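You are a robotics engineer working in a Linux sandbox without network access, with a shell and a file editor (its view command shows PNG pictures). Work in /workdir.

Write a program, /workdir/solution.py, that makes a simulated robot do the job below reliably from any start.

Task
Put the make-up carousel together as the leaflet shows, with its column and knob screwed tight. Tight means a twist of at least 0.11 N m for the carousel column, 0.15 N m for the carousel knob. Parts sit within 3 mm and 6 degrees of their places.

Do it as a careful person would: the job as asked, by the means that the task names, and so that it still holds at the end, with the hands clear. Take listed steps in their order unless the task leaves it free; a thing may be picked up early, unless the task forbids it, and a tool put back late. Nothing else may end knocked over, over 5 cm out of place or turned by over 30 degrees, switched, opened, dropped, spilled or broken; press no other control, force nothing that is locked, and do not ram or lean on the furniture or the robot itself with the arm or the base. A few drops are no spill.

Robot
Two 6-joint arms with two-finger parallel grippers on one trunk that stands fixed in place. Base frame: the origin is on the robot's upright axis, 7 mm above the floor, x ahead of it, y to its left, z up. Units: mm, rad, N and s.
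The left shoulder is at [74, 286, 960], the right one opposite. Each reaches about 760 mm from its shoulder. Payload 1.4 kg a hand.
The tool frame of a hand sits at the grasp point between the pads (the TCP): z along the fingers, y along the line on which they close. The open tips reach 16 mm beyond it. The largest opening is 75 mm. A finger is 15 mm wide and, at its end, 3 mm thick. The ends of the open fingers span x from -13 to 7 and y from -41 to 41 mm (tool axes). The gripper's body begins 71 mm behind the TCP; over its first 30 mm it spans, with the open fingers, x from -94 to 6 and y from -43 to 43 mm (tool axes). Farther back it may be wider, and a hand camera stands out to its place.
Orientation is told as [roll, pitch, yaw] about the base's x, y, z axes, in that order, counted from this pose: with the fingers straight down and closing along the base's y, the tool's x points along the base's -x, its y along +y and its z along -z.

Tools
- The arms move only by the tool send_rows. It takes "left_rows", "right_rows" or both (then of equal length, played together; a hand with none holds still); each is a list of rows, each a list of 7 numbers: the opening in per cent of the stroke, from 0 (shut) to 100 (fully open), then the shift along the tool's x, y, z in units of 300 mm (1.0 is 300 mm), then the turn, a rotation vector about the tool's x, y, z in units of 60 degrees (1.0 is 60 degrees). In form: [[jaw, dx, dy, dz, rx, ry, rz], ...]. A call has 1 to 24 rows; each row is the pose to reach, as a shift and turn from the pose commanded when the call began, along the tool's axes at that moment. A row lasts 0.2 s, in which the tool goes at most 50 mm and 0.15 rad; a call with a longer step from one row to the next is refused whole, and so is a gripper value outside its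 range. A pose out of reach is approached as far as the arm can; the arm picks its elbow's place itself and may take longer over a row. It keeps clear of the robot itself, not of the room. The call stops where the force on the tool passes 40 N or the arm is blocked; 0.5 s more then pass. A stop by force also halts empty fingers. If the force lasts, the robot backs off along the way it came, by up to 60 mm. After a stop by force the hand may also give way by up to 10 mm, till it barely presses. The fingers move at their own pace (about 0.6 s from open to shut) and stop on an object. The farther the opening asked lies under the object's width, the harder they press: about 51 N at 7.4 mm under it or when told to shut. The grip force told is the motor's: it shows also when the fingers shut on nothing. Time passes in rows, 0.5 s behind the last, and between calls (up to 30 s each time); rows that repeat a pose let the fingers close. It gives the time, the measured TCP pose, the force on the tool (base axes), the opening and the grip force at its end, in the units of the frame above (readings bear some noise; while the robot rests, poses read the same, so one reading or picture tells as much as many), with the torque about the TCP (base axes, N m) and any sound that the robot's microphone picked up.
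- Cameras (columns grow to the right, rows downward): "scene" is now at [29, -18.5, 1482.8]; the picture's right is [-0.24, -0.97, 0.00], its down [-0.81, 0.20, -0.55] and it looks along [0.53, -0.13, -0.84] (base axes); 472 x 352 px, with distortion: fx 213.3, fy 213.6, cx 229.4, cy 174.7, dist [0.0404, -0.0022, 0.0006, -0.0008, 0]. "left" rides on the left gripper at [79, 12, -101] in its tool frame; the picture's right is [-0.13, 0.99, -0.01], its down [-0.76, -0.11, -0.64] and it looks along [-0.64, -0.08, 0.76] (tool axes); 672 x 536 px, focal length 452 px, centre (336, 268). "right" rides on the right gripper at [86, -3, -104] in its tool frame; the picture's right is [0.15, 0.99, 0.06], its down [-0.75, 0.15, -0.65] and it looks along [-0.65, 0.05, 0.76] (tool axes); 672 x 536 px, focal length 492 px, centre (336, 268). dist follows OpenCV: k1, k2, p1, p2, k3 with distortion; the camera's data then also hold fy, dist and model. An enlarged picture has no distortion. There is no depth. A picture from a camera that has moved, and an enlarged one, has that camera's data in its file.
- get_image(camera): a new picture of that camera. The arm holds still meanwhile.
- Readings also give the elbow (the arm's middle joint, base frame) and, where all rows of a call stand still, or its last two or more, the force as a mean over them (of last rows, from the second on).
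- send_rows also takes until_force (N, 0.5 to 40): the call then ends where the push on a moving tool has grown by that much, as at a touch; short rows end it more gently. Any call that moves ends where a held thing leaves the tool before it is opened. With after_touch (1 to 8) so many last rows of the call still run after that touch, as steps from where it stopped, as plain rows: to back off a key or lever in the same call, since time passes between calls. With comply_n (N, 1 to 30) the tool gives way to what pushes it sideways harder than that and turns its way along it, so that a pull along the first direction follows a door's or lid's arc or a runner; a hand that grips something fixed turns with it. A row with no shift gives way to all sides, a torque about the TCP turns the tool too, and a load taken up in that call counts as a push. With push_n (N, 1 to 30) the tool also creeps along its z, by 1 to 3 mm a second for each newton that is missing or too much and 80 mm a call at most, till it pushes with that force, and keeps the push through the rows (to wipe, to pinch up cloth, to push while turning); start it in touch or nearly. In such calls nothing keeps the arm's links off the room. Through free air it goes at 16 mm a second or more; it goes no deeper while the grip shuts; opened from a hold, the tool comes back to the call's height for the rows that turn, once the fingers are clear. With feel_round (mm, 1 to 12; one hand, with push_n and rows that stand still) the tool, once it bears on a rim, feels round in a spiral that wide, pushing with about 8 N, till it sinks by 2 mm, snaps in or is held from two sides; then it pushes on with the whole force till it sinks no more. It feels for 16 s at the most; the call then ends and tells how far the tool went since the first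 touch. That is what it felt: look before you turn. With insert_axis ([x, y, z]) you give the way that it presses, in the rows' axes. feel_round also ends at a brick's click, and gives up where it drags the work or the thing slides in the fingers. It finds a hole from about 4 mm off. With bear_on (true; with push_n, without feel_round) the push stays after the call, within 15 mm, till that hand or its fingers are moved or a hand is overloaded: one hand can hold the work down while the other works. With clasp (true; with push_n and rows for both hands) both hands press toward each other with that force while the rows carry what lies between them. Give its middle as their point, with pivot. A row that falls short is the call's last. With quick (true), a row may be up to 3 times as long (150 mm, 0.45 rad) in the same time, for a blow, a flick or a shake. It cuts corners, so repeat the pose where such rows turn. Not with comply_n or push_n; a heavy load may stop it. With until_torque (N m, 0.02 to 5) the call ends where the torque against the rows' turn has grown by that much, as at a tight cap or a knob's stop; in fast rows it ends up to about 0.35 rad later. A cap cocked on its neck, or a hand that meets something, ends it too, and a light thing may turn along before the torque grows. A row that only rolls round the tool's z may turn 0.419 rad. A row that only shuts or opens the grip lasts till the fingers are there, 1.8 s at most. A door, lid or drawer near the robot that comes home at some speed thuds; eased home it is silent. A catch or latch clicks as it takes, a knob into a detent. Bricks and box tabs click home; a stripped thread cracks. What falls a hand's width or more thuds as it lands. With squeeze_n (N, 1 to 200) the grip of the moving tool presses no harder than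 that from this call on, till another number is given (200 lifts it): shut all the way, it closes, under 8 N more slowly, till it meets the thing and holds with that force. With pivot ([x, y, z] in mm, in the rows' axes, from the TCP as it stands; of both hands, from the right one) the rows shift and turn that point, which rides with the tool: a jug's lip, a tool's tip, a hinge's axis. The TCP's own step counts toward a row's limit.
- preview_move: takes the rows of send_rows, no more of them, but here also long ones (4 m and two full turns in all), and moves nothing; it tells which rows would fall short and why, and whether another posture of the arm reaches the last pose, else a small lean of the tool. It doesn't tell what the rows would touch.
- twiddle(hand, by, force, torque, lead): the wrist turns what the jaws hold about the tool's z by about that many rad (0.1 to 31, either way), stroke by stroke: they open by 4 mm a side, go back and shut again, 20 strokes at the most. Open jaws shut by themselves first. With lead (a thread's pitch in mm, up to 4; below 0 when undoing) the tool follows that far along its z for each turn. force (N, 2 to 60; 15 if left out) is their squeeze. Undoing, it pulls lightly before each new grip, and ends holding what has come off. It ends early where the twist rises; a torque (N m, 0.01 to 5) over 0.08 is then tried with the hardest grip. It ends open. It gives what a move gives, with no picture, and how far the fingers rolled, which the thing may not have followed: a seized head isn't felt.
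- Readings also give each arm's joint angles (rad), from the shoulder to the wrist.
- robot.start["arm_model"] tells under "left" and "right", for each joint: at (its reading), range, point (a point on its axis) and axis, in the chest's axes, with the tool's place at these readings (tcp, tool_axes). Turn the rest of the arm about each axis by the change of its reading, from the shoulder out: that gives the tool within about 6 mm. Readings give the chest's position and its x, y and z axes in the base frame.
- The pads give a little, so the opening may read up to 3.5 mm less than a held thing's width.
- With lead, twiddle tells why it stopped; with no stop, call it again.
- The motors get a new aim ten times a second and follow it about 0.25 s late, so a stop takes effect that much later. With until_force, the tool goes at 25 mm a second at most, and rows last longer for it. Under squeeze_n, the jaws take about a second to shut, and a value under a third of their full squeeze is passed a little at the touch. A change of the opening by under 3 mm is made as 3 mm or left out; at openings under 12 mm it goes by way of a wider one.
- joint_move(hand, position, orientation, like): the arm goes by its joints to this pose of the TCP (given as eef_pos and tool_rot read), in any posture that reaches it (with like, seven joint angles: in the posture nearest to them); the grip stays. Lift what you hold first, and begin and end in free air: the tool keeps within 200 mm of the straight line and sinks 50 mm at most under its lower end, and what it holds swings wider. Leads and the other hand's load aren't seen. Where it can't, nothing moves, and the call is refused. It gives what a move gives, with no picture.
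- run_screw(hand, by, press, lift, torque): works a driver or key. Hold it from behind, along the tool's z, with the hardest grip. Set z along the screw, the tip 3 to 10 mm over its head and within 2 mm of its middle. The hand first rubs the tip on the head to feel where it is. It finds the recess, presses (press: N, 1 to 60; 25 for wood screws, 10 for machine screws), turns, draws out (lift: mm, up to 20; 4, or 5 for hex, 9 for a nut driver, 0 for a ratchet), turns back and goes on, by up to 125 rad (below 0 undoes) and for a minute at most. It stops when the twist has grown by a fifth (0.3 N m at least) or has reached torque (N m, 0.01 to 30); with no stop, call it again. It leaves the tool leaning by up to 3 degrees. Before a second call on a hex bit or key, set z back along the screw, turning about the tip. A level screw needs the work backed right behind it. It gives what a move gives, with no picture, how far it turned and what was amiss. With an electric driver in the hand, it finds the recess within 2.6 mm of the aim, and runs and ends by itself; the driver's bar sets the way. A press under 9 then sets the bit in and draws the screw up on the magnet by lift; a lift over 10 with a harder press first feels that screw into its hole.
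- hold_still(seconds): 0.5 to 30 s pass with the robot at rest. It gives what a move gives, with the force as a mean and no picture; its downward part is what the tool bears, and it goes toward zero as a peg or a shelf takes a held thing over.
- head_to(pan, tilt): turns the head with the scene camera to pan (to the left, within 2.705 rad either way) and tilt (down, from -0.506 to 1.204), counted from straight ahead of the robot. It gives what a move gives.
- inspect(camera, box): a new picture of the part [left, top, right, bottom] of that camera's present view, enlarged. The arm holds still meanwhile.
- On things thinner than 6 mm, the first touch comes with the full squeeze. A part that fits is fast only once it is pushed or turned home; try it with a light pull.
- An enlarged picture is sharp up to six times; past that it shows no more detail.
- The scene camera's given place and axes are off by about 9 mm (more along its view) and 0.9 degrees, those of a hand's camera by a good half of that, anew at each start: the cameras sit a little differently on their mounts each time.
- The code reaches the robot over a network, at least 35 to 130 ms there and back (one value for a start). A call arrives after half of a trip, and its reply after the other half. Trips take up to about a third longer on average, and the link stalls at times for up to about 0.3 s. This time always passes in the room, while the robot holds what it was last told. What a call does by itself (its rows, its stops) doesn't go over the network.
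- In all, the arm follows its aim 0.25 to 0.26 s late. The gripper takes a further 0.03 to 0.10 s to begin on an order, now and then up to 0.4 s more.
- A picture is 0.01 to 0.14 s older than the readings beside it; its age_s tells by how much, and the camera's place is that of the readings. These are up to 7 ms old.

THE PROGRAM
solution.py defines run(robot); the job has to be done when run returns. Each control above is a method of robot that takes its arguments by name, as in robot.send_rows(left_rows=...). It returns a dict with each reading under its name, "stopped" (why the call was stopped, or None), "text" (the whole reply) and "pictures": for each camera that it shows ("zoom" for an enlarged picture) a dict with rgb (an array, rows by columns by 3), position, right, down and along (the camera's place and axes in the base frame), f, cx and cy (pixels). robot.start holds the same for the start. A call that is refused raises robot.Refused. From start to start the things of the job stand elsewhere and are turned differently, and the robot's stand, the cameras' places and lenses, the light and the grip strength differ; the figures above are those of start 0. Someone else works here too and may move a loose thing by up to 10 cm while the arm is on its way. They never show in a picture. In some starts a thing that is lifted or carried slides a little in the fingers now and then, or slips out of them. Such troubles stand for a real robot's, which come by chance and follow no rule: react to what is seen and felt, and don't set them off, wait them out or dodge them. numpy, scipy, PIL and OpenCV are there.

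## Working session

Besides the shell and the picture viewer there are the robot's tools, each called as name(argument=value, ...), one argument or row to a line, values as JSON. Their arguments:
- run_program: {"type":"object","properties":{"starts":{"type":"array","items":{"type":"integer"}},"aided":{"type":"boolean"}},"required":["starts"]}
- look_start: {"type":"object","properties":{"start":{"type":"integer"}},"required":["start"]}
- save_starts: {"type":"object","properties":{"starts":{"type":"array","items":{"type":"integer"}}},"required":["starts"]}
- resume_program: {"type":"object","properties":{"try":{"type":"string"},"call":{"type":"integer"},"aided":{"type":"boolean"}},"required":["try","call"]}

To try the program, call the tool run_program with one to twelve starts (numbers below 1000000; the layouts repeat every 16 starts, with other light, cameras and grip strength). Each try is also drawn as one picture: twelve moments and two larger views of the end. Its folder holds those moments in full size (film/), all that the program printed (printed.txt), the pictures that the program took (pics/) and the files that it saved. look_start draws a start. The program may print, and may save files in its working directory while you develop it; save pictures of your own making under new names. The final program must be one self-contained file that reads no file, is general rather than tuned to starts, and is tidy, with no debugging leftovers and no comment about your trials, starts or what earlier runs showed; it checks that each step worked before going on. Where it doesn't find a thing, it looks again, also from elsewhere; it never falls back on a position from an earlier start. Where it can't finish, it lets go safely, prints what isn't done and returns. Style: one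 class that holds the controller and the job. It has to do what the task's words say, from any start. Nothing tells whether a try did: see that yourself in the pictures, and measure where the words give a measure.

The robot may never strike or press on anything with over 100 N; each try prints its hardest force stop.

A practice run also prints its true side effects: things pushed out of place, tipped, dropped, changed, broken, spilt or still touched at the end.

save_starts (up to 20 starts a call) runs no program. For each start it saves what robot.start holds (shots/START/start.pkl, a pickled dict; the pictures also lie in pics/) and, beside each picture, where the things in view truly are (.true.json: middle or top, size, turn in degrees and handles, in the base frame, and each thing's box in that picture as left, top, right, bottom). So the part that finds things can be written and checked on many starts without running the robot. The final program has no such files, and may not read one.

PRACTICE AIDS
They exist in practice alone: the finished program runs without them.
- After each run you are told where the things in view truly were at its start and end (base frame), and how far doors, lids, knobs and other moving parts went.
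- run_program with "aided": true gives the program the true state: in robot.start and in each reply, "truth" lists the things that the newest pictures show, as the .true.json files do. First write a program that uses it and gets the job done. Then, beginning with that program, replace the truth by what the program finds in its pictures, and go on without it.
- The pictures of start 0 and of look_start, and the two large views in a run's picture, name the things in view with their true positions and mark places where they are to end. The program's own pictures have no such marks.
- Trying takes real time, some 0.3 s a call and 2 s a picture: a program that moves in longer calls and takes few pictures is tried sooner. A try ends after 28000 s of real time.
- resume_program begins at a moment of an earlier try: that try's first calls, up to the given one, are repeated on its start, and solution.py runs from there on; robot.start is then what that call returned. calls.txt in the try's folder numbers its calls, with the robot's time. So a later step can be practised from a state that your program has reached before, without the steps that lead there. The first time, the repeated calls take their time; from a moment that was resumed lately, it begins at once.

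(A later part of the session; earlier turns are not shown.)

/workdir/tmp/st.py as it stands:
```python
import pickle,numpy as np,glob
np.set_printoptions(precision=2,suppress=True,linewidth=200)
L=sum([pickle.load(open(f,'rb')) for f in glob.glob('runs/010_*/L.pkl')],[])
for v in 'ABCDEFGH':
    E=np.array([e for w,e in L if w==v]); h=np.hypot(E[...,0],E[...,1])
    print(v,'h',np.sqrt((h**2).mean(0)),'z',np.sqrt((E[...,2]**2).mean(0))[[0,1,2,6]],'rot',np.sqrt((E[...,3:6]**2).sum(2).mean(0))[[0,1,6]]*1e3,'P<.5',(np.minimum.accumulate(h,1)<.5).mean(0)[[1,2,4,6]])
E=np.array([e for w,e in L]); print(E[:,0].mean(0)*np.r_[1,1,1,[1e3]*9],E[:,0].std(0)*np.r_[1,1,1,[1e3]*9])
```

```bash
cd /workdir && ls && cat build.sh && cat tools/devsol.py && cat tmp/stage.json && wc -l src/*.py
```

```text
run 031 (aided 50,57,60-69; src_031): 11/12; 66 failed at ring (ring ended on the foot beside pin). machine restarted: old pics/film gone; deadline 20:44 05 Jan
restart emptied runs 022-031 and src_0xx snapshots (src/, tools/ intact; src_031 re-copied). runs<=021 survive
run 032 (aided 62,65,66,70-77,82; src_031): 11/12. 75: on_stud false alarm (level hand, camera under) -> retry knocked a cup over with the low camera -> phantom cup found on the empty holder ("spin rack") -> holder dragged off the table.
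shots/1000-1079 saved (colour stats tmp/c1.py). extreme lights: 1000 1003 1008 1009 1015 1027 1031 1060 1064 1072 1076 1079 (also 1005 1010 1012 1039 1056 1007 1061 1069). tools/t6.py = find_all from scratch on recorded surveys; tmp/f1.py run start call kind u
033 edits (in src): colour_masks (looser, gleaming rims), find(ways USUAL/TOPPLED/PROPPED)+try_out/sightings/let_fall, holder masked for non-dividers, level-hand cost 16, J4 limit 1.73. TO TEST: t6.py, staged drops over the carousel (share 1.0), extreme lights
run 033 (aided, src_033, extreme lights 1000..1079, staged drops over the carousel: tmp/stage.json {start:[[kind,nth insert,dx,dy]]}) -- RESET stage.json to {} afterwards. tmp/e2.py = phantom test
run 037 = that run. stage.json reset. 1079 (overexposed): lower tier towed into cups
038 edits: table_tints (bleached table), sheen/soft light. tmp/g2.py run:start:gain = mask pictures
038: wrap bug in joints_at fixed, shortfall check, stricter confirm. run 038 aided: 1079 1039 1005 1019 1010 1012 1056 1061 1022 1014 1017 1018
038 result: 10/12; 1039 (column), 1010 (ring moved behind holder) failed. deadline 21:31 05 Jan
build.sh
pics
runs
shots
solution.py
src
src_031
src_033
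src_037
src_038
start0
tmp
tools
#!/bin/sh
cd /workdir && cat src/[a-z]_*.py > tools/core.py && python -m py_compile tools/core.py
import sys; sys.path.insert(0,'/workdir/tools')
from dev import *
def run(robot): resume(robot) if robot.start['time_s']>1 else main(robot)
{}
   556 src/a_geometry.py
   240 src/b_vision.py
   682 src/c_estimate.py
   254 src/d_motion.py
   457 src/e_handling.py
   419 src/f_job.py
  2608 total
```

```bash
cd /workdir && ./build.sh && rm -rf src_039 && cp -r src src_039 && timeout 500 python tools/t6.py 38:1010 38:1039 38:1019 38:1012 2>&1 | tail -12 | cut -c1-220
```

```text
38:1010 4s lost [] off [('divider', 12)]
38:1039 4s lost [] off []
38:1019 5s lost [] off []
38:1012 4s lost [] off []
```

run_program(
  starts=[1010,1039,1019,100,101,102,103,104,105,106,107,108],
  aided=true,
)

```text
start 1010: the program ran to its end; ended at 1447 s after 1046 calls; force stops 0; side effects: none; picture: runs/039_start1010/film.png
truly, at the start (base frame, mm): carousel foot middle [461.0, -151.0, 767.0], turned 79.0 degrees; ball ring middle [481.0, -508.0, 749.0], turned 175.0 degrees; lower carousel tier middle [718.0, -5.0, 767.0], turned 172.0 degrees; carousel divider middle [462.0, -337.0, 775.0], turned 143.0 degrees; carousel divider middle [430.0, -351.0, 775.0], turned 137.0 degrees; carousel divider middle [446.0, -392.0, 775.0], turned 163.0 degrees; carousel divider middle [420.0, -423.0, 775.0], turned 156.0 degrees; carousel divider middle [377.0, -434.0, 775.0], turned 146.0 degrees; carousel divider middle [383.0, -473.0, 775.0], turned 145.0 degrees; upper carousel tier middle [632.0, -348.0, 753.0], turned 124.0 degrees; brush cup middle [473.0, 228.0, 772.0], turned 115.0 degrees; brush cup middle [582.0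, 19.0, 772.0], turned -142.0 degrees; brush cup middle [585.0, 204.0, 772.0], turned -152.0 degrees; carousel column middle [558.0, 146.0, 758.0], turned 10.0 degrees; carousel knob middle [445.0, -25.0, 757.0], turned -133.0 degrees; divider holder middle [416.0, -415.0, 754.0], turned -122.0 degrees
truly, at the end (base frame, mm): lower carousel tier middle [450.0, -97.0, 790.0], turned -97.0 degrees; carousel divider middle [457.0, -45.0, 795.0], turned -97.0 degrees; carousel divider middle [443.0, -149.0, 795.0], turned -97.0 degrees; carousel divider middle [408.0, -65.0, 795.0], turned 143.0 degrees; carousel divider middle [401.0, -117.0, 795.0], turned -157.0 degrees; upper carousel tier middle [449.0, -97.0, 893.0], turned 144.0 degrees; brush cup middle [432.0, -56.0, 916.0], turned 79.0 degrees; brush cup middle [494.0, -102.0, 916.0], turned -124.0 degrees; brush cup middle [423.0, -133.0, 916.0], turned -128.0 degrees; carousel knob middle [450.0, -97.0, 913.0], turned 42.0 degrees; pink gift box right front ear middle [330.0, -747.0, 745.0], turned to -0.0 degrees (shut 90.0, open 0.0); boxed mascara middle [441.0, -576.0, 755.0], turned 1.0 degrees; divider holder middle [415.0, -416.0, 754.0], turned -122.0 degrees; pink gift box inner wall middle [451.0, -711.0, 745.0], turned to -0.0 degrees (shut 90.0, open 0.0); pink gift box right side middle [311.0, -853.0, 745.0], turned to 0.0 degrees (shut 90.0, open 0.0); pink gift box wall top middle [446.0, -739.0, 745.0], turned to -0.0 degrees (shut 90.0, open 0.0)
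truly, parts that move: pink gift box right front ear turns from 90 (shut) to 0 (open) degrees: -0 at the start, -0 to -0 on the way, -0 at the end; pink gift box inner wall turns from 90 (shut) to 0 (open) degrees: -0 at the start, -0 to -0 on the way, -0 at the end; pink gift box right side turns from 90 (shut) to 0 (open) degrees: 0 at the start, 0 to 0 on the way, 0 at the end; pink gift box wall top turns from 90 (shut) to 0 (open) degrees: -0 at the start, -0 to -0 on the way, -0 at the end

start 1039: the program ran to its end; ended at 1310 s after 1046 calls; force stops 0; side effects: none; picture: runs/039_start1039/film.png
truly, at the start (base frame, mm): carousel foot middle [569.0, -68.0, 771.0], turned 163.0 degrees; ball ring middle [341.0, -261.0, 753.0], turned 75.0 degrees; lower carousel tier middle [629.0, 177.0, 771.0], turned 3.0 degrees; carousel divider middle [435.0, -290.0, 780.0], turned -19.0 degrees; carousel divider middle [440.0, -312.0, 780.0], turned 156.0 degrees; carousel divider middle [409.0, -362.0, 780.0], turned 165.0 degrees; carousel divider middle [396.0, -375.0, 780.0], turned 163.0 degrees; carousel divider middle [373.0, -426.0, 780.0], turned 166.0 degrees; carousel divider middle [380.0, -448.0, 780.0], turned -19.0 degrees; upper carousel tier middle [578.0, -357.0, 757.0], turned -157.0 degrees; brush cup middle [505.0, 308.0, 777.0], turned 57.0 degrees; brush cup middle [431.0, 55.0, 777.0], turned 111.0 degrees; brush cup middle [591.0, 56.0, 777.0], turned -34.0 degrees; carousel column middle [532.0, -178.0, 762.0], turned 160.0 degrees; carousel knob middle [400.0, -58.0, 761.0], turned 13.0 degrees; divider holder middle [407.0, -369.0, 758.0], turned -109.0 degrees
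truly, at the end (base frame, mm): lower carousel tier middle [409.0, -134.0, 796.0], turned -36.0 degrees; carousel divider middle [365.0, -102.0, 801.0], turned 144.0 degrees; carousel divider middle [404.0, -188.0, 801.0], turned -96.0 degrees; carousel divider middle [414.0, -80.0, 801.0], turned -95.0 degrees; carousel divider middle [360.0, -156.0, 801.0], turned -156.0 degrees; upper carousel tier middle [409.0, -135.0, 901.0], turned -95.0 degrees; brush cup middle [390.0, -93.0, 925.0], turned -99.0 degrees; brush cup middle [454.0, -139.0, 925.0], turned 149.0 degrees; brush cup middle [381.0, -172.0, 925.0], turned -22.0 degrees; carousel knob middle [409.0, -134.0, 922.0], turned 27.0 degrees; pink gift box right front ear middle [301.0, -648.0, 749.0], turned to -0.0 degrees (shut 90.0, open 0.0); boxed mascara middle [364.0, -522.0, 757.0], turned -29.0 degrees; pink gift box right side middle [279.0, -754.0, 749.0], turned to 0.0 degrees (shut 90.0, open 0.0); pink gift box inner wall middle [422.0, -616.0, 749.0], turned to -0.0 degrees (shut 90.0, open 0.0); pink gift box wall top middle [416.0, -643.0, 749.0], turned to -0.0 degrees (shut 90.0, open 0.0); pink gift box front wall middle [410.0, -672.0, 749.0], turned to -0.0 degrees (shut 90.0, open 0.0)
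truly, parts that move: pink gift box right front ear turns from 90 (shut) to 0 (open) degrees: -0 at the start, -0 to -0 on the way, -0 at the end; pink gift box right side turns from 90 (shut) to 0 (open) degrees: 0 at the start, 0 to 0 on the way, 0 at the end; pink gift box inner wall turns from 90 (shut) to 0 (open) degrees: -0 at the start, -0 to -0 on the way, -0 at the end; pink gift box wall top turns from 90 (shut) to 0 (open) degrees: -0 at the start, -0 to -0 on the way, -0 at the end; pink gift box front wall turns from 90 (shut) to 0 (open) degrees: -0 at the start, -0 to -0 on the way, -0 at the end

start 1019: the program ran to its end; ended at 1427 s after 1110 calls; force stops 0; side effects: none; picture: runs/039_start1019/film.png
truly, at the start (base frame, mm): carousel foot middle [638.0, -33.0, 766.0], turned -80.0 degrees; ball ring middle [470.0, -156.0, 747.0], turned 55.0 degrees; lower carousel tier middle [634.0, 237.0, 766.0], turned -110.0 degrees; carousel divider middle [491.0, -220.0, 775.0], turned 19.0 degrees; carousel divider middle [479.0, -271.0, 775.0], turned -168.0 degrees; carousel divider middle [508.0, -307.0, 775.0], turned -163.0 degrees; carousel divider middle [526.0, -320.0, 775.0], turned -161.0 degrees; carousel divider middle [534.0, -341.0, 775.0], turned -170.0 degrees; carousel divider middle [567.0, -369.0, 775.0], turned -169.0 degrees; upper carousel tier middle [671.0, -259.0, 751.0], turned 154.0 degrees; brush cup middle [486.0, 287.0, 772.0], turned -33.0 degrees; brush cup middle [664.0, 89.0, 772.0], turned 175.0 degrees; brush cup middle [464.0, 97.0, 772.0], turned -39.0 degrees; carousel column middle [749.0, -47.0, 756.0], turned 64.0 degrees; carousel knob middle [472.0, -68.0, 755.0], turned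 170.0 degrees; boxed mascara middle [509.0, -579.0, 751.0], turned 41.0 degrees
truly, at the end (base frame, mm): lower carousel tier middle [498.0, -44.0, 792.0], turned -94.0 degrees; carousel divider middle [451.0, -12.0, 797.0], turned 146.0 degrees; carousel divider middle [447.0, -70.0, 797.0], turned -154.0 degrees; carousel divider middle [501.0, 13.0, 797.0], turned -93.0 degrees; carousel divider middle [494.0, -101.0, 797.0], turned -94.0 degrees; upper carousel tier middle [497.0, -44.0, 903.0], turned -154.0 degrees; brush cup middle [525.0, -4.0, 928.0], turned -159.0 degrees; brush cup middle [518.0, -88.0, 928.0], turned 166.0 degrees; brush cup middle [448.0, -42.0, 928.0], turned -43.0 degrees; carousel knob middle [498.0, -44.0, 925.0], turned 122.0 degrees; bamboo tray middle [432.0, 702.0, 758.0], turned -45.0 degrees; boxed mascara middle [509.0, -579.0, 751.0], turned 41.0 degrees; pink gift box right front ear middle [485.0, -686.0, 742.0], turned to -0.0 degrees (shut 90.0, open 0.0)
truly, parts that move: pink gift box right front ear turns from 90 (shut) to 0 (open) degrees: -0 at the start, -0 to -0 on the way, -0 at the end

start 100: the program ran to its end; ended at 1250 s after 899 calls; force stops 0; side effects: none; picture: runs/039_start100/film.png
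truly, at the start (base frame, mm): carousel foot middle [605.0, 53.0, 755.0], turned 85.0 degrees; ball ring middle [435.0, 123.0, 737.0], turned 119.0 degrees; lower carousel tier middle [562.0, 310.0, 755.0], turned -38.0 degrees; carousel divider middle [463.0, -171.0, 764.0], turned -159.0 degrees; carousel divider middle [486.0, -205.0, 764.0], turned -154.0 degrees; carousel divider middle [502.0, -230.0, 764.0], turned -157.0 degrees; carousel divider middle [510.0, -258.0, 764.0], turned -162.0 degrees; carousel divider middle [505.0, -302.0, 764.0], turned -164.0 degrees; carousel divider middle [530.0, -325.0, 764.0], turned -163.0 degrees; upper carousel tier middle [732.0, -175.0, 742.0], turned -132.0 degrees; brush cup middle [415.0, 202.0, 761.0], turned 166.0 degrees; brush cup middle [359.0, 390.0, 761.0], turned -112.0 degrees; brush cup middle [370.0, 458.0, 761.0], turned -2.0 degrees; carousel column middle [429.0, -78.0, 746.0], turned -11.0 degrees; carousel knob middle [432.0, 59.0, 745.0], turned -97.0 degrees; divider holder middle [502.0, -234.0, 743.0], turned -71.0 degrees
truly, at the end (base frame, mm): lower carousel tier middle [458.0, -37.0, 780.0], turned 25.0 degrees; carousel divider middle [410.0, -60.0, 784.0], turned -155.0 degrees; carousel divider middle [463.0, 16.0, 784.0], turned -94.0 degrees; carousel divider middle [414.0, -6.0, 784.0], turned 146.0 degrees; carousel divider middle [454.0, -90.0, 784.0], turned -95.0 degrees; upper carousel tier middle [459.0, -38.0, 884.0], turned -94.0 degrees; brush cup middle [415.0, 202.0, 761.0], turned 166.0 degrees; brush cup middle [359.0, 390.0, 761.0], turned -112.0 degrees; brush cup middle [366.0, 462.0, 761.0], turned 32.0 degrees; bamboo tray middle [284.0, 830.0, 749.0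], turned -37.0 degrees; pink gift box right front ear middle [526.0, -538.0, 733.0], turned to -0.0 degrees (shut 90.0, open 0.0)
truly, parts that move: pink gift box right front ear turns from 90 (shut) to 0 (open) degrees: -0 at the start, -0 to -0 on the way, -0 at the end

start 101: the program ran to its end; ended at 1462 s after 1140 calls; force stops 0; side effects: none; picture: runs/039_start101/film.png
truly, at the start (base frame, mm): carousel foot middle [524.0, 145.0, 764.0], turned -95.0 degrees; ball ring middle [410.0, 78.0, 745.0], turned -147.0 degrees; lower carousel tier middle [571.0, 388.0, 764.0], turned 5.0 degrees; carousel divider middle [444.0, -117.0, 773.0], turned 9.0 degrees; carousel divider middle [437.0, -163.0, 773.0], turned 178.0 degrees; carousel divider middle [455.0, -184.0, 773.0], turned -171.0 degrees; carousel divider middle [437.0, -206.0, 773.0], turned -178.0 degrees; carousel divider middle [465.0, -252.0, 773.0], turned -171.0 degrees; carousel divider middle [446.0, -271.0, 773.0], turned -172.0 degrees; upper carousel tier middle [644.0, -82.0, 750.0], turned 176.0 degrees; brush cup middle [695.0, 95.0, 770.0], turned 24.0 degrees; brush cup middle [371.0, 197.0, 770.0], turned -68.0 degrees; brush cup middle [416.0, 265.0, 770.0], turned -59.0 degrees; carousel column middle [682.0, 214.0, 755.0], turned 141.0 degrees; carousel knob middle [516.0, -42.0, 754.0], turned 7.0 degrees; pink gift box right front ear middle [539.0, -543.0, 741.0], turned to -0.0 degrees (shut 90.0, open 0.0)
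truly, at the end (base frame, mm): lower carousel tier middle [429.0, 62.0, 789.0], turned 86.0 degrees; carousel divider middle [383.0, 93.0, 794.0], turned -34.0 degrees; carousel divider middle [432.0, 117.0, 794.0], turned -94.0 degrees; carousel divider middle [380.0, 37.0, 794.0], turned -154.0 degrees; carousel divider middle [426.0, 6.0, 794.0], turned -93.0 degrees; upper carousel tier middle [429.0, 63.0, 898.0], turned -154.0 degrees; brush cup middle [449.0, 20.0, 922.0], turned 23.0 degrees; brush cup middle [455.0, 102.0, 922.0], turned -158.0 degrees; brush cup middle [382.0, 67.0, 922.0], turned 171.0 degrees; carousel knob middle [429.0, 62.0, 919.0], turned -82.0 degrees; bamboo tray middle [242.0, 814.0, 757.0], turned -35.0 degrees; pink gift box right front ear middle [539.0, -543.0, 741.0], turned to -0.0 degrees (shut 90.0, open 0.0)
truly, parts that move: pink gift box right front ear turns from 90 (shut) to 0 (open) degrees: -0 at the start, -0 to -0 on the way, -0 at the end

start 102: the program ran to its end; ended at 1361 s after 1046 calls; force stops 0; side effects: none; picture: runs/039_start102/film.png
truly, at the start (base frame, mm): carousel foot middle [530.0, -2.0, 757.0], turned -29.0 degrees; ball ring middle [728.0, 77.0, 737.0], turned 0.0 degrees; lower carousel tier middle [646.0, 286.0, 757.0], turned -75.0 degrees; carousel divider middle [468.0, -185.0, 767.0], turned 177.0 degrees; carousel divider middle [449.0, -222.0, 767.0], turned -178.0 degrees; carousel divider middle [441.0, -271.0, 767.0], turned 175.0 degrees; carousel divider middle [436.0, -293.0, 767.0], turned 178.0 degrees; carousel divider middle [430.0, -353.0, 767.0], turned 175.0 degrees; carousel divider middle [431.0, -380.0, 767.0], turned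 -5.0 degrees; upper carousel tier middle [741.0, -314.0, 742.0], turned 117.0 degrees; brush cup middle [452.0, 310.0, 763.0], turned 91.0 degrees; brush cup middle [470.0, 225.0, 763.0], turned 162.0 degrees; brush cup middle [397.0, 395.0, 763.0], turned 123.0 degrees; carousel column middle [653.0, -145.0, 747.0], turned -1.0 degrees; carousel knob middle [378.0, 122.0, 746.0], turned -45.0 degrees; divider holder middle [439.0, -289.0, 743.0], turned -95.0 degrees
truly, at the end (base frame, mm): lower carousel tier middle [440.0, -62.0, 784.0], turned -95.0 degrees; carousel divider middle [391.0, -27.0, 789.0], turned 145.0 degrees; carousel divider middle [445.0, -2.0, 789.0], turned -94.0 degrees; carousel divider middle [387.0, -87.0, 789.0], turned -154.0 degrees; carousel divider middle [436.0, -122.0, 789.0], turned -95.0 degrees; upper carousel tier middle [441.0, -62.0, 900.0], turned -155.0 degrees; brush cup middle [462.0, -108.0, 926.0], turned -18.0 degrees; brush cup middle [469.0, -20.0, 926.0], turned -160.0 degrees; brush cup middle [390.0, -58.0, 926.0], turned 148.0 degrees; carousel knob middle [440.0, -62.0, 923.0], turned 82.0 degrees; pink gift box right front ear middle [439.0, -617.0, 732.0], turned to -0.0 degrees (shut 90.0, open 0.0); bamboo tray middle [367.0, 771.0, 747.0], turned -44.0 degrees; pink gift box right side middle [440.0, -724.0, 732.0], turned to 0.0 degrees (shut 90.0, open 0.0); boxed mascara middle [492.0, -422.0, 741.0], turned 35.0 degrees
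truly, parts that move: pink gift box right front ear turns from 90 (shut) to 0 (open) degrees: -0 at the start, -0 to -0 on the way, -0 at the end; pink gift box right side turns from 90 (shut) to 0 (open) degrees: 0 at the start, 0 to 0 on the way, 0 at the end

start 103: the program ran to its end; ended at 1385 s after 1004 calls; force stops 0; side effects: none; picture: runs/039_start103/film.png
truly, at the start (base frame, mm): carousel foot middle [675.0, -159.0, 766.0], turned 88.0 degrees; ball ring middle [449.0, -200.0, 747.0], turned -110.0 degrees; lower carousel tier middle [643.0, 90.0, 766.0], turned -92.0 degrees; carousel divider middle [448.0, -298.0, 776.0], turned 167.0 degrees; carousel divider middle [430.0, -344.0, 776.0], turned 178.0 degrees; carousel divider middle [432.0, -367.0, 776.0], turned 167.0 degrees; carousel divider middle [422.0, -387.0, 776.0], turned 170.0 degrees; carousel divider middle [416.0, -422.0, 776.0], turned -9.0 degrees; carousel divider middle [409.0, -471.0, 776.0], turned -13.0 degrees; upper carousel tier middle [597.0, -381.0, 752.0], turned -3.0 degrees; brush cup middle [565.0, 200.0, 772.0], turned 25.0 degrees; brush cup middle [471.0, 54.0, 772.0], turned 27.0 degrees; brush cup middle [406.0, 108.0, 772.0], turned -128.0 degrees; carousel column middle [469.0, -115.0, 757.0], turned -71.0 degrees; carousel knob middle [479.0, 138.0, 755.0], turned -154.0 degrees; bamboo tray middle [425.0, 607.0, 758.0], turned -47.0 degrees
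truly, at the end (base frame, mm): lower carousel tier middle [469.0, -86.0, 792.0], turned -153.0 degrees; carousel divider middle [421.0, -54.0, 798.0], turned 147.0 degrees; carousel divider middle [472.0, -28.0, 798.0], turned -93.0 degrees; carousel divider middle [418.0, -111.0, 798.0], turned -153.0 degrees; carousel divider middle [466.0, -143.0, 798.0], turned 87.0 degrees; upper carousel tier middle [469.0, -85.0, 904.0], turned -34.0 degrees; brush cup middle [490.0, -129.0, 929.0], turned 76.0 degrees; brush cup middle [495.0, -44.0, 929.0], turned 80.0 degrees; brush cup middle [419.0, -82.0, 929.0], turned -104.0 degrees; carousel knob middle [469.0, -86.0, 926.0], turned 61.0 degrees; bamboo tray middle [425.0, 607.0, 758.0], turned -47.0 degrees; boxed mascara middle [446.0, -599.0, 751.0], turned -52.0 degrees; hair towel middle [206.0, 870.0, 774.0], its own corners [[87.0, 906.0, 744.0], [221.0, 879.0, 744.0], [262.0, 777.0, 744.0], [165.0, 965.0, 745.0]], 18% lying open; divider holder middle [428.0, -384.0, 753.0], turned -103.0 degrees; pink gift box right front ear middle [434.0, -783.0, 743.0], turned to -0.0 degrees (shut 90.0, open 0.0)
truly, parts that move: pink gift box right front ear turns from 90 (shut) to 0 (open) degrees: -0 at the start, -0 to -0 on the way, -0 at the end

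start 104: the program ran to its end; ended at 1305 s after 1002 calls; force stops 0; side effects: none; picture: runs/039_start104/film.png
truly, at the start (base frame, mm): carousel foot middle [535.0, -48.0, 757.0], turned 153.0 degrees; ball ring middle [454.0, 227.0, 739.0], turned 164.0 degrees; lower carousel tier middle [653.0, 287.0, 757.0], turned 32.0 degrees; carousel divider middle [454.0, -218.0, 767.0], turned -157.0 degrees; carousel divider middle [455.0, -250.0, 767.0], turned -170.0 degrees; carousel divider middle [464.0, -280.0, 767.0], turned -168.0 degrees; carousel divider middle [492.0, -337.0, 767.0], turned -172.0 degrees; carousel divider middle [508.0, -370.0, 767.0], turned -170.0 degrees; carousel divider middle [508.0, -395.0, 767.0], turned 15.0 degrees; upper carousel tier middle [659.0, -256.0, 743.0], turned -153.0 degrees; brush cup middle [704.0, 31.0, 764.0], turned 142.0 degrees; brush cup middle [521.0, 311.0, 764.0], turned -112.0 degrees; brush cup middle [423.0, 344.0, 764.0], turned 166.0 degrees; carousel column middle [403.0, -81.0, 748.0], turned 105.0 degrees; carousel knob middle [656.0, -46.0, 747.0], turned 87.0 degrees; boxed mascara middle [392.0, -512.0, 744.0], turned 41.0 degrees
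truly, at the end (base frame, mm): lower carousel tier middle [416.0, -111.0, 783.0], turned 25.0 degrees; carousel divider middle [365.0, -135.0, 788.0], turned -155.0 degrees; carousel divider middle [411.0, -167.0, 788.0], turned -95.0 degrees; carousel divider middle [421.0, -53.0, 788.0], turned -95.0 degrees; carousel divider middle [369.0, -78.0, 788.0], turned -35.0 degrees; upper carousel tier middle [415.0, -110.0, 893.0], turned -94.0 degrees; brush cup middle [388.0, -149.0, 918.0], turned 124.0 degrees; brush cup middle [463.0, -114.0, 918.0], turned 138.0 degrees; brush cup middle [394.0, -66.0, 918.0], turned -3.0 degrees; carousel knob middle [416.0, -111.0, 914.0], turned -162.0 degrees; boxed mascara middle [392.0, -512.0, 744.0], turned 41.0 degrees; pink gift box right front ear middle [382.0, -621.0, 734.0], turned to -0.0 degrees (shut 90.0, open 0.0); pink gift box right side middle [375.0, -728.0, 734.0], turned to 0.0 degrees (shut 90.0, open 0.0); bamboo tray middle [427.0, 768.0, 750.0], turned -49.0 degrees; pink gift box wall top middle [496.0, -600.0, 734.0], turned to -0.0 degrees (shut 90.0, open 0.0); pink gift box inner wall middle [498.0, -572.0, 734.0], turned to -0.0 degrees (shut 90.0, open 0.0)
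truly, parts that move: pink gift box right front ear turns from 90 (shut) to 0 (open) degrees: -0 at the start, -0 to -0 on the way, -0 at the end; pink gift box right side turns from 90 (shut) to 0 (open) degrees: 0 at the start, 0 to 0 on the way, 0 at the end; pink gift box wall top turns from 90 (shut) to 0 (open) degrees: -0 at the start, -0 to -0 on the way, -0 at the end; pink gift box inner wall turns from 90 (shut) to 0 (open) degrees: -0 at the start, -0 to -0 on the way, -0 at the end

start 105: the program ran to its end; ended at 1477 s after 1110 calls; force stops 0; side effects: none; picture: runs/039_start105/film.png
truly, at the start (base frame, mm): carousel foot middle [554.0, -35.0, 761.0], turned -35.0 degrees; ball ring middle [368.0, 106.0, 742.0], turned 3.0 degrees; lower carousel tier middle [605.0, 216.0, 761.0], turned -175.0 degrees; carousel divider middle [361.0, -284.0, 770.0], turned -144.0 degrees; carousel divider middle [373.0, -315.0, 770.0], turned -151.0 degrees; carousel divider middle [409.0, -350.0, 770.0], turned 23.0 degrees; carousel divider middle [423.0, -382.0, 770.0], turned -157.0 degrees; carousel divider middle [430.0, -406.0, 770.0], turned -151.0 degrees; carousel divider middle [465.0, -430.0, 770.0], turned -172.0 degrees; upper carousel tier middle [600.0, -339.0, 747.0], turned -133.0 degrees; brush cup middle [366.0, 206.0, 767.0], turned 61.0 degrees; brush cup middle [441.0, 151.0, 767.0], turned -61.0 degrees; brush cup middle [417.0, 275.0, 767.0], turned -47.0 degrees; carousel column middle [371.0, -120.0, 752.0], turned 143.0 degrees; carousel knob middle [379.0, -45.0, 751.0], turned -145.0 degrees; divider holder middle [416.0, -366.0, 748.0], turned -67.0 degrees
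truly, at the end (base frame, mm): lower carousel tier middle [400.0, -28.0, 787.0], turned -156.0 degrees; carousel divider middle [394.0, -85.0, 792.0], turned -96.0 degrees; carousel divider middle [353.0, 6.0, 792.0], turned -36.0 degrees; carousel divider middle [348.0, -51.0, 792.0], turned -156.0 degrees; carousel divider middle [406.0, 28.0, 792.0], turned -96.0 degrees; upper carousel tier middle [400.0, -29.0, 897.0], turned -96.0 degrees; brush cup middle [449.0, -34.0, 922.0], turned 45.0 degrees; brush cup middle [380.0, 15.0, 922.0], turned -146.0 degrees; brush cup middle [371.0, -69.0, 922.0], turned -38.0 degrees; carousel knob middle [400.0, -28.0, 919.0], turned 134.0 degrees; boxed mascara middle [358.0, -578.0, 747.0], turned 52.0 degrees; bamboo tray middle [374.0, 670.0, 754.0], turned -48.0 degrees; pink gift box right front ear middle [358.0, -719.0, 738.0], turned to -0.0 degrees (shut 90.0, open 0.0); divider holder middle [415.0, -364.0, 748.0], turned -67.0 degrees; pink gift box inner wall middle [473.0, -668.0, 738.0], turned to -0.0 degrees (shut 90.0, open 0.0); pink gift box right side middle [352.0, -826.0, 738.0], turned to 0.0 degrees (shut 90.0, open 0.0)
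truly, parts that move: pink gift box right front ear turns from 90 (shut) to 0 (open) degrees: -0 at the start, -0 to -0 on the way, -0 at the end; pink gift box inner wall turns from 90 (shut) to 0 (open) degrees: -0 at the start, -0 to -0 on the way, -0 at the end; pink gift box right side turns from 90 (shut) to 0 (open) degrees: 0 at the start, 0 to 0 on the way, 0 at the end

start 106: the program ran to its end; ended at 1378 s after 1052 calls; force stops 0; side effects: none; picture: runs/039_start106/film.png
truly, at the start (base frame, mm): carousel foot middle [555.0, 28.0, 760.0], turned -96.0 degrees; ball ring middle [380.0, 83.0, 742.0], turned 167.0 degrees; lower carousel tier middle [585.0, 235.0, 760.0], turned -76.0 degrees; carousel divider middle [536.0, -226.0, 769.0], turned 0.0 degrees; carousel divider middle [560.0, -244.0, 769.0], turned -167.0 degrees; carousel divider middle [516.0, -270.0, 769.0], turned -171.0 degrees; carousel divider middle [512.0, -317.0, 769.0], turned 1.0 degrees; carousel divider middle [520.0, -370.0, 769.0], turned -179.0 degrees; carousel divider middle [537.0, -390.0, 769.0], turned 0.0 degrees; upper carousel tier middle [778.0, -203.0, 747.0], turned -141.0 degrees; brush cup middle [406.0, 297.0, 766.0], turned 80.0 degrees; brush cup middle [385.0, 182.0, 766.0], turned -160.0 degrees; brush cup middle [552.0, 375.0, 766.0], turned 13.0 degrees; carousel column middle [550.0, -120.0, 752.0], turned -168.0 degrees; carousel knob middle [711.0, 41.0, 750.0], turned -35.0 degrees; pink gift box right front ear middle [473.0, -641.0, 739.0], turned to -0.0 degrees (shut 90.0, open 0.0)
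truly, at the end (base frame, mm): lower carousel tier middle [429.0, -48.0, 784.0], turned -94.0 degrees; carousel divider middle [425.0, -101.0, 789.0], turned -94.0 degrees; carousel divider middle [381.0, -71.0, 789.0], turned -154.0 degrees; carousel divider middle [383.0, -17.0, 789.0], turned -34.0 degrees; carousel divider middle [432.0, 5.0, 789.0], turned -94.0 degrees; upper carousel tier middle [429.0, -48.0, 888.0], turned -34.0 degrees; brush cup middle [383.0, -44.0, 911.0], turned -1.0 degrees; brush cup middle [455.0, -11.0, 911.0], turned -120.0 degrees; brush cup middle [449.0, -89.0, 911.0], turned -82.0 degrees; carousel knob middle [429.0, -48.0, 908.0], turned 55.0 degrees; bamboo tray middle [325.0, 741.0, 754.0], turned -41.0 degrees; pink gift box right front ear middle [473.0, -641.0, 739.0], turned to -0.0 degrees (shut 90.0, open 0.0); pink gift box right side middle [480.0, -748.0, 739.0], turned to 0.0 degrees (shut 90.0, open 0.0)
truly, parts that move: pink gift box right front ear turns from 90 (shut) to 0 (open) degrees: -0 at the start, -0 to -0 on the way, -0 at the end; pink gift box right side turns from 90 (shut) to 0 (open) degrees: 0 at the start, 0 to 0 on the way, 0 at the end

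start 107: the program ran to its end; ended at 713 s after 590 calls; force stops 0; side effects: none; picture: runs/039_start107/film.png
truly, at the start (base frame, mm): carousel foot middle [638.0, -33.0, 766.0], turned -80.0 degrees; ball ring middle [470.0, -155.0, 747.0], turned 55.0 degrees; lower carousel tier middle [634.0, 237.0, 766.0], turned -110.0 degrees; carousel divider middle [491.0, -220.0, 775.0], turned 19.0 degrees; carousel divider middle [479.0, -271.0, 775.0], turned -168.0 degrees; carousel divider middle [508.0, -307.0, 775.0], turned -163.0 degrees; carousel divider middle [526.0, -320.0, 775.0], turned -161.0 degrees; carousel divider middle [535.0, -341.0, 775.0], turned -170.0 degrees; carousel divider middle [567.0, -369.0, 775.0], turned -169.0 degrees; upper carousel tier middle [671.0, -259.0, 751.0], turned 154.0 degrees; brush cup middle [486.0, 287.0, 772.0], turned -33.0 degrees; brush cup middle [664.0, 89.0, 772.0], turned 175.0 degrees; brush cup middle [464.0, 97.0, 772.0], turned -39.0 degrees; carousel column middle [749.0, -47.0, 756.0], turned 64.0 degrees; carousel knob middle [472.0, -68.0, 755.0], turned 170.0 degrees; divider holder middle [520.0, -303.0, 752.0], turned -71.0 degrees
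truly, at the end (base frame, mm): lower carousel tier middle [489.0, -58.0, 792.0], turned -152.0 degrees; carousel divider middle [539.0, -31.0, 797.0], turned 28.0 degrees; carousel divider middle [490.0, 0.0, 797.0], turned -92.0 degrees; carousel divider middle [439.0, -85.0, 797.0], turned -151.0 degrees; carousel divider middle [538.0, -88.0, 797.0], turned 148.0 degrees; carousel divider middle [440.0, -28.0, 797.0], turned 148.0 degrees; carousel divider middle [487.0, -115.0, 797.0], turned -92.0 degrees; upper carousel tier middle [671.0, -259.0, 751.0], turned 154.0 degrees; brush cup middle [486.0, 287.0, 772.0], turned -33.0 degrees; brush cup middle [664.0, 89.0, 772.0], turned 175.0 degrees; brush cup middle [464.0, 97.0, 772.0], turned -39.0 degrees; carousel column middle [786.0, -39.0, 756.0], turned -18.0 degrees; carousel knob middle [451.0, -495.0, 755.0], turned -99.0 degrees; bamboo tray middle [432.0, 702.0, 758.0], turned -45.0 degrees; boxed mascara middle [509.0, -579.0, 751.0], turned 41.0 degrees; pink gift box right front ear middle [485.0, -686.0, 742.0], turned to -0.0 degrees (shut 90.0, open 0.0)
truly, parts that move: pink gift box inner wall turns from 90 (shut) to 0 (open) degrees: -0 at the start, -0 to -0 on the way, -0 at the end; pink gift box right front ear turns from 90 (shut) to 0 (open) degrees: -0 at the start, -0 to -0 on the way, -0 at the end

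start 108: the program ran to its end; ended at 1361 s after 1055 calls; force stops 0; side effects: none; picture: runs/039_start108/film.png
truly, at the start (base frame, mm): carousel foot middle [561.0, -117.0, 759.0], turned -78.0 degrees; ball ring middle [674.0, -199.0, 740.0], turned 128.0 degrees; lower carousel tier middle [643.0, 121.0, 759.0], turned -8.0 degrees; carousel divider middle [431.0, -300.0, 768.0], turned -5.0 degrees; carousel divider middle [423.0, -344.0, 768.0], turned 176.0 degrees; carousel divider middle [428.0, -381.0, 768.0], turned 169.0 degrees; carousel divider middle [422.0, -400.0, 768.0], turned -6.0 degrees; carousel divider middle [423.0, -421.0, 768.0], turned 179.0 degrees; carousel divider middle [416.0, -467.0, 768.0], turned -5.0 degrees; upper carousel tier middle [594.0, -335.0, 745.0], turned 98.0 degrees; brush cup middle [431.0, 123.0, 765.0], turned -122.0 degrees; brush cup middle [572.0, 288.0, 765.0], turned 68.0 degrees; brush cup middle [477.0, 292.0, 765.0], turned -80.0 degrees; carousel column middle [445.0, 58.0, 750.0], turned 149.0 degrees; carousel knob middle [679.0, -91.0, 748.0], turned -143.0 degrees; pink gift box right front ear middle [308.0, -684.0, 736.0], turned to -0.0 degrees (shut 90.0, open 0.0)
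truly, at the end (base frame, mm): lower carousel tier middle [412.0, -120.0, 783.0], turned -34.0 degrees; carousel divider middle [367.0, -90.0, 788.0], turned -34.0 degrees; carousel divider middle [364.0, -144.0, 788.0], turned -154.0 degrees; carousel divider middle [409.0, -174.0, 788.0], turned -94.0 degrees; carousel divider middle [416.0, -66.0, 788.0], turned -94.0 degrees; upper carousel tier middle [413.0, -120.0, 890.0], turned 146.0 degrees; brush cup middle [392.0, -78.0, 913.0], turned -81.0 degrees; brush cup middle [387.0, -158.0, 913.0], turned 125.0 degrees; brush cup middle [460.0, -123.0, 913.0], turned -38.0 degrees; carousel knob middle [412.0, -120.0, 910.0], turned 94.0 degrees; pink gift box right front ear middle [308.0, -684.0, 736.0], turned to -0.0 degrees (shut 90.0, open 0.0); boxed mascara middle [402.0, -551.0, 745.0], turned -14.0 degrees; pink gift box right side middle [288.0, -789.0, 736.0], turned to 0.0 degrees (shut 90.0, open 0.0); pink gift box inner wall middle [428.0, -648.0, 736.0], turned to -0.0 degrees (shut 90.0, open 0.0); pink gift box wall top middle [423.0, -676.0, 736.0], turned to -0.0 degrees (shut 90.0, open 0.0); pink gift box front wall middle [418.0, -704.0, 736.0], turned to -0.0 degrees (shut 90.0, open 0.0)
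truly, parts that move: pink gift box right front ear turns from 90 (shut) to 0 (open) degrees: -0 at the start, -0 to -0 on the way, -0 at the end; pink gift box right side turns from 90 (shut) to 0 (open) degrees: 0 at the start, 0 to 0 on the way, 0 at the end; pink gift box inner wall turns from 90 (shut) to 0 (open) degrees: -0 at the start, -0 to -0 on the way, -0 at the end; pink gift box wall top turns from 90 (shut) to 0 (open) degrees: -0 at the start, -0 to -0 on the way, -0 at the end; pink gift box front wall turns from 90 (shut) to 0 (open) degrees: -0 at the start, -0 to -0 on the way, -0 at the end
```

```bash
cd /workdir && for d in runs/039_start*; do echo "== $d"; grep -a -E "Trouble|built|Not done|not done|Traceback" $d/printed.txt | cut -c1-200 | head -12; done; cat tools/sum.sh tools/lg.sh
```

```text
== runs/039_start100
== runs/039_start101
== runs/039_start1010
== runs/039_start1019
== runs/039_start102
== runs/039_start103
== runs/039_start1039
== runs/039_start104
== runs/039_start105
== runs/039_start106
== runs/039_start107
== runs/039_start108
#!/bin/sh
for d in /workdir/runs/$1_start*; do echo "== ${d##*/} $(grep -c 'CHECKPOINT.*True' $d/log.txt) steps; $(grep CHECKP $d/log.txt | tail -1 | awk '{print $1" calls "$2" s cpu "$NF}')"; grep -E 'RAISE|Not done|CRASH|Error|VERDICT' $d/log.txt | sed 's/RuntimeError//; s/RAISE//; s/  */ /g' | cut -c1-${2:-110} | uniq -c -f3 | sed 's/^ *1 //; s/^ *//' ; done
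#!/bin/sh
# lg.sh run start from to [exclude]
awk -v a=$3 -v b=$4 '$1>=a && $1<=b' /workdir/runs/$1_start$2/log.txt | grep -v -E "${5:-xxxx}" | sed -E 's/^ *([0-9]+) +[0-9]+ +/\1 /; s/  +/ /g; s/\[ /[/g; s/\[2,2,.*\]//; s/RuntimeError//' | cut -c1-130
```

```bash
cd /workdir && sh tools/sum.sh 039 130
```

```text
== 039_start100 14 steps; 899 calls 1250 s cpu 99
711 897 ('the left arm was stopped: stopped in row 4 (left hand): the held thing left the tool; the commanded pose is now the mea
5  748 967 ('a knob is nowhere to be seen')
899 1250 PRINT Not done: fitting the knob, tightening the knob, fitting the cup, fitting the cup, fitting the cup.
== 039_start101 19 steps; 1140 calls 1462 s cpu 91
56 105 ('the left arm was stopped: stopped in row 5 (left hand): the held thing left the tool; the commanded pose is now the meas
140 217 ('the left arm was stopped: stopped in row 5 (left hand): the held thing left the tool; the commanded pose is now the mea
1008 1317 ('the left arm was stopped: stopped in row 4 (left hand): the held thing left the tool; the commanded pose is now the me
== 039_start1010 19 steps; 1046 calls 1446 s cpu 73
== 039_start1019 19 steps; 1110 calls 1427 s cpu 78
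143 222 ('the ring has shifted in the fingers')
430 537 ('the divider has moved')
== 039_start102 19 steps; 1046 calls 1361 s cpu 71
== 039_start103 19 steps; 1004 calls 1384 s cpu 70
== 039_start1039 19 steps; 1046 calls 1309 s cpu 71
== 039_start104 19 steps; 1002 calls 1305 s cpu 73
591 743 ("the upper tier isn't where it should be")
== 039_start105 19 steps; 1110 calls 1477 s cpu 79
495 579 ('the left arm was stopped: stopped in row 5 (left hand): the held thing left the tool; the commanded pose is now the mea
== 039_start106 19 steps; 1052 calls 1377 s cpu 73
89 158 ('the right arm was stopped: stopped in row 1 (right hand): the held thing left the tool; the commanded pose is now the me
== 039_start107 11 steps; 590 calls 712 s cpu 58
6  474 565 ('the column is out of reach')
590 712 PRINT Not done: fitting the column, tightening the column, fitting the upper tier, fitting the knob, tightening the knob,
== 039_start108 19 steps; 1055 calls 1360 s cpu 77
131 188 ('the left arm was stopped: stopped in row 6 (left hand): the held thing left the tool; the commanded pose is now the mea
```

```bash
cd /workdir && sh tools/lg.sh 039 100 685 760 | head -70
```

```text
687 lowered 2.5 True [0.7 0.8 1.2 0.4 -0.2] [4. 2. 1.]
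687 offset insert [0.7 0.8 1.2 0.4 -0.2 0.5]
687 offset insert [0.7 0.8 1.2 0.4 -0.2 0.5]
687 let_go upper tier [460.9 -34.3 141.2] [1,1,3,0.04,0.04,0.04] lower tier
692 look r 0.3 upp77(1.4,0d) kno68 cup66 cup70
692 check_seat upper tier right 0
692 offset sits [0.1 -0.3 1.4 0.1 0. 0. ]
692 CHECKPOINT lay_on ('upper tier',) True cpu 46
692 lay_on knob
692 take knob #1
692 pick knob view #2
693 reach_for left knob [-9. 0. 29.2] 44.80
695 look l 0.4 kno62 cup59(4.6,0d)
702 settled 5 [-1.2 -0.5 -0.9] 0.6d lag [1. 2. 1.] room 0.67
703 look l 0.7 kno59 cup68 cup49 cup63
704 settled 0 [0.9 0.4 2.8] 0.3d lag [-0. 2. -2.] room 0.67
705 jaw 24.8 38.9
706 lift [-3. -0.5 -7.1]
707 lift [0.4 0.5 0.8]
708 lift [-0.2 0.5 0.5]
709 look l 0.5 kno*69 cup66(0.1,5d) cup68
710 look H kno*?63
710 set_down knob #11
710 bring_over knob #11 65
711 RAISE ('the left arm was stopped: stopped in row 4 (left hand): the held thing left the tool; the commanded pose is now the me
711 PRINT Trouble: the left arm was stopped: stopped in row 4 (left hand): the held thing left the tool; the commanded pose is now
711 recover
712 jaw 0.0 5.7
712 survey
719 look H low68 div68 div68 upp73 cup77 cup75 cup80(5.9,5d) hol57
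719 found knob [0, 1, 2] 1s
719 lay_on knob
719 survey
725 look H low69 div66 div66 upp74 cup78 cup75 cup79 hol58
725 found knob [0, 1, 2] 1s
725 search knob
728 look r 0.8 low68 upp68 hol57
728 found knob [0, 1, 2] 1s
730 look r 0.1 hol72
730 found knob [0, 1, 2] 1s
733 look r 1.4 low80 div63 upp64
733 found knob [0, 1, 2] 0s
736 look r 0.1 hol63
736 found knob [0, 1, 2] 1s
740 look l 1.2 low72 div64 div57 upp63 cup87
740 found knob [0, 1, 2] 0s
742 look l 0.2 cup85 cup68
742 found knob [0, 1, 2] 0s
745 look l 0.2 cup74
745 found knob [0, 1, 2] 0s
748 look l 0.3 cup73
748 found knob [0, 1, 2] 0s
748 RAISE ('a knob is nowhere to be seen')
748 PRINT Trouble: a knob is nowhere to be seen.
748 recover
748 survey
755 look H low69 div68 div68 upp74 cup78 cup75 cup79 hol58
755 lay_on knob
755 survey
```

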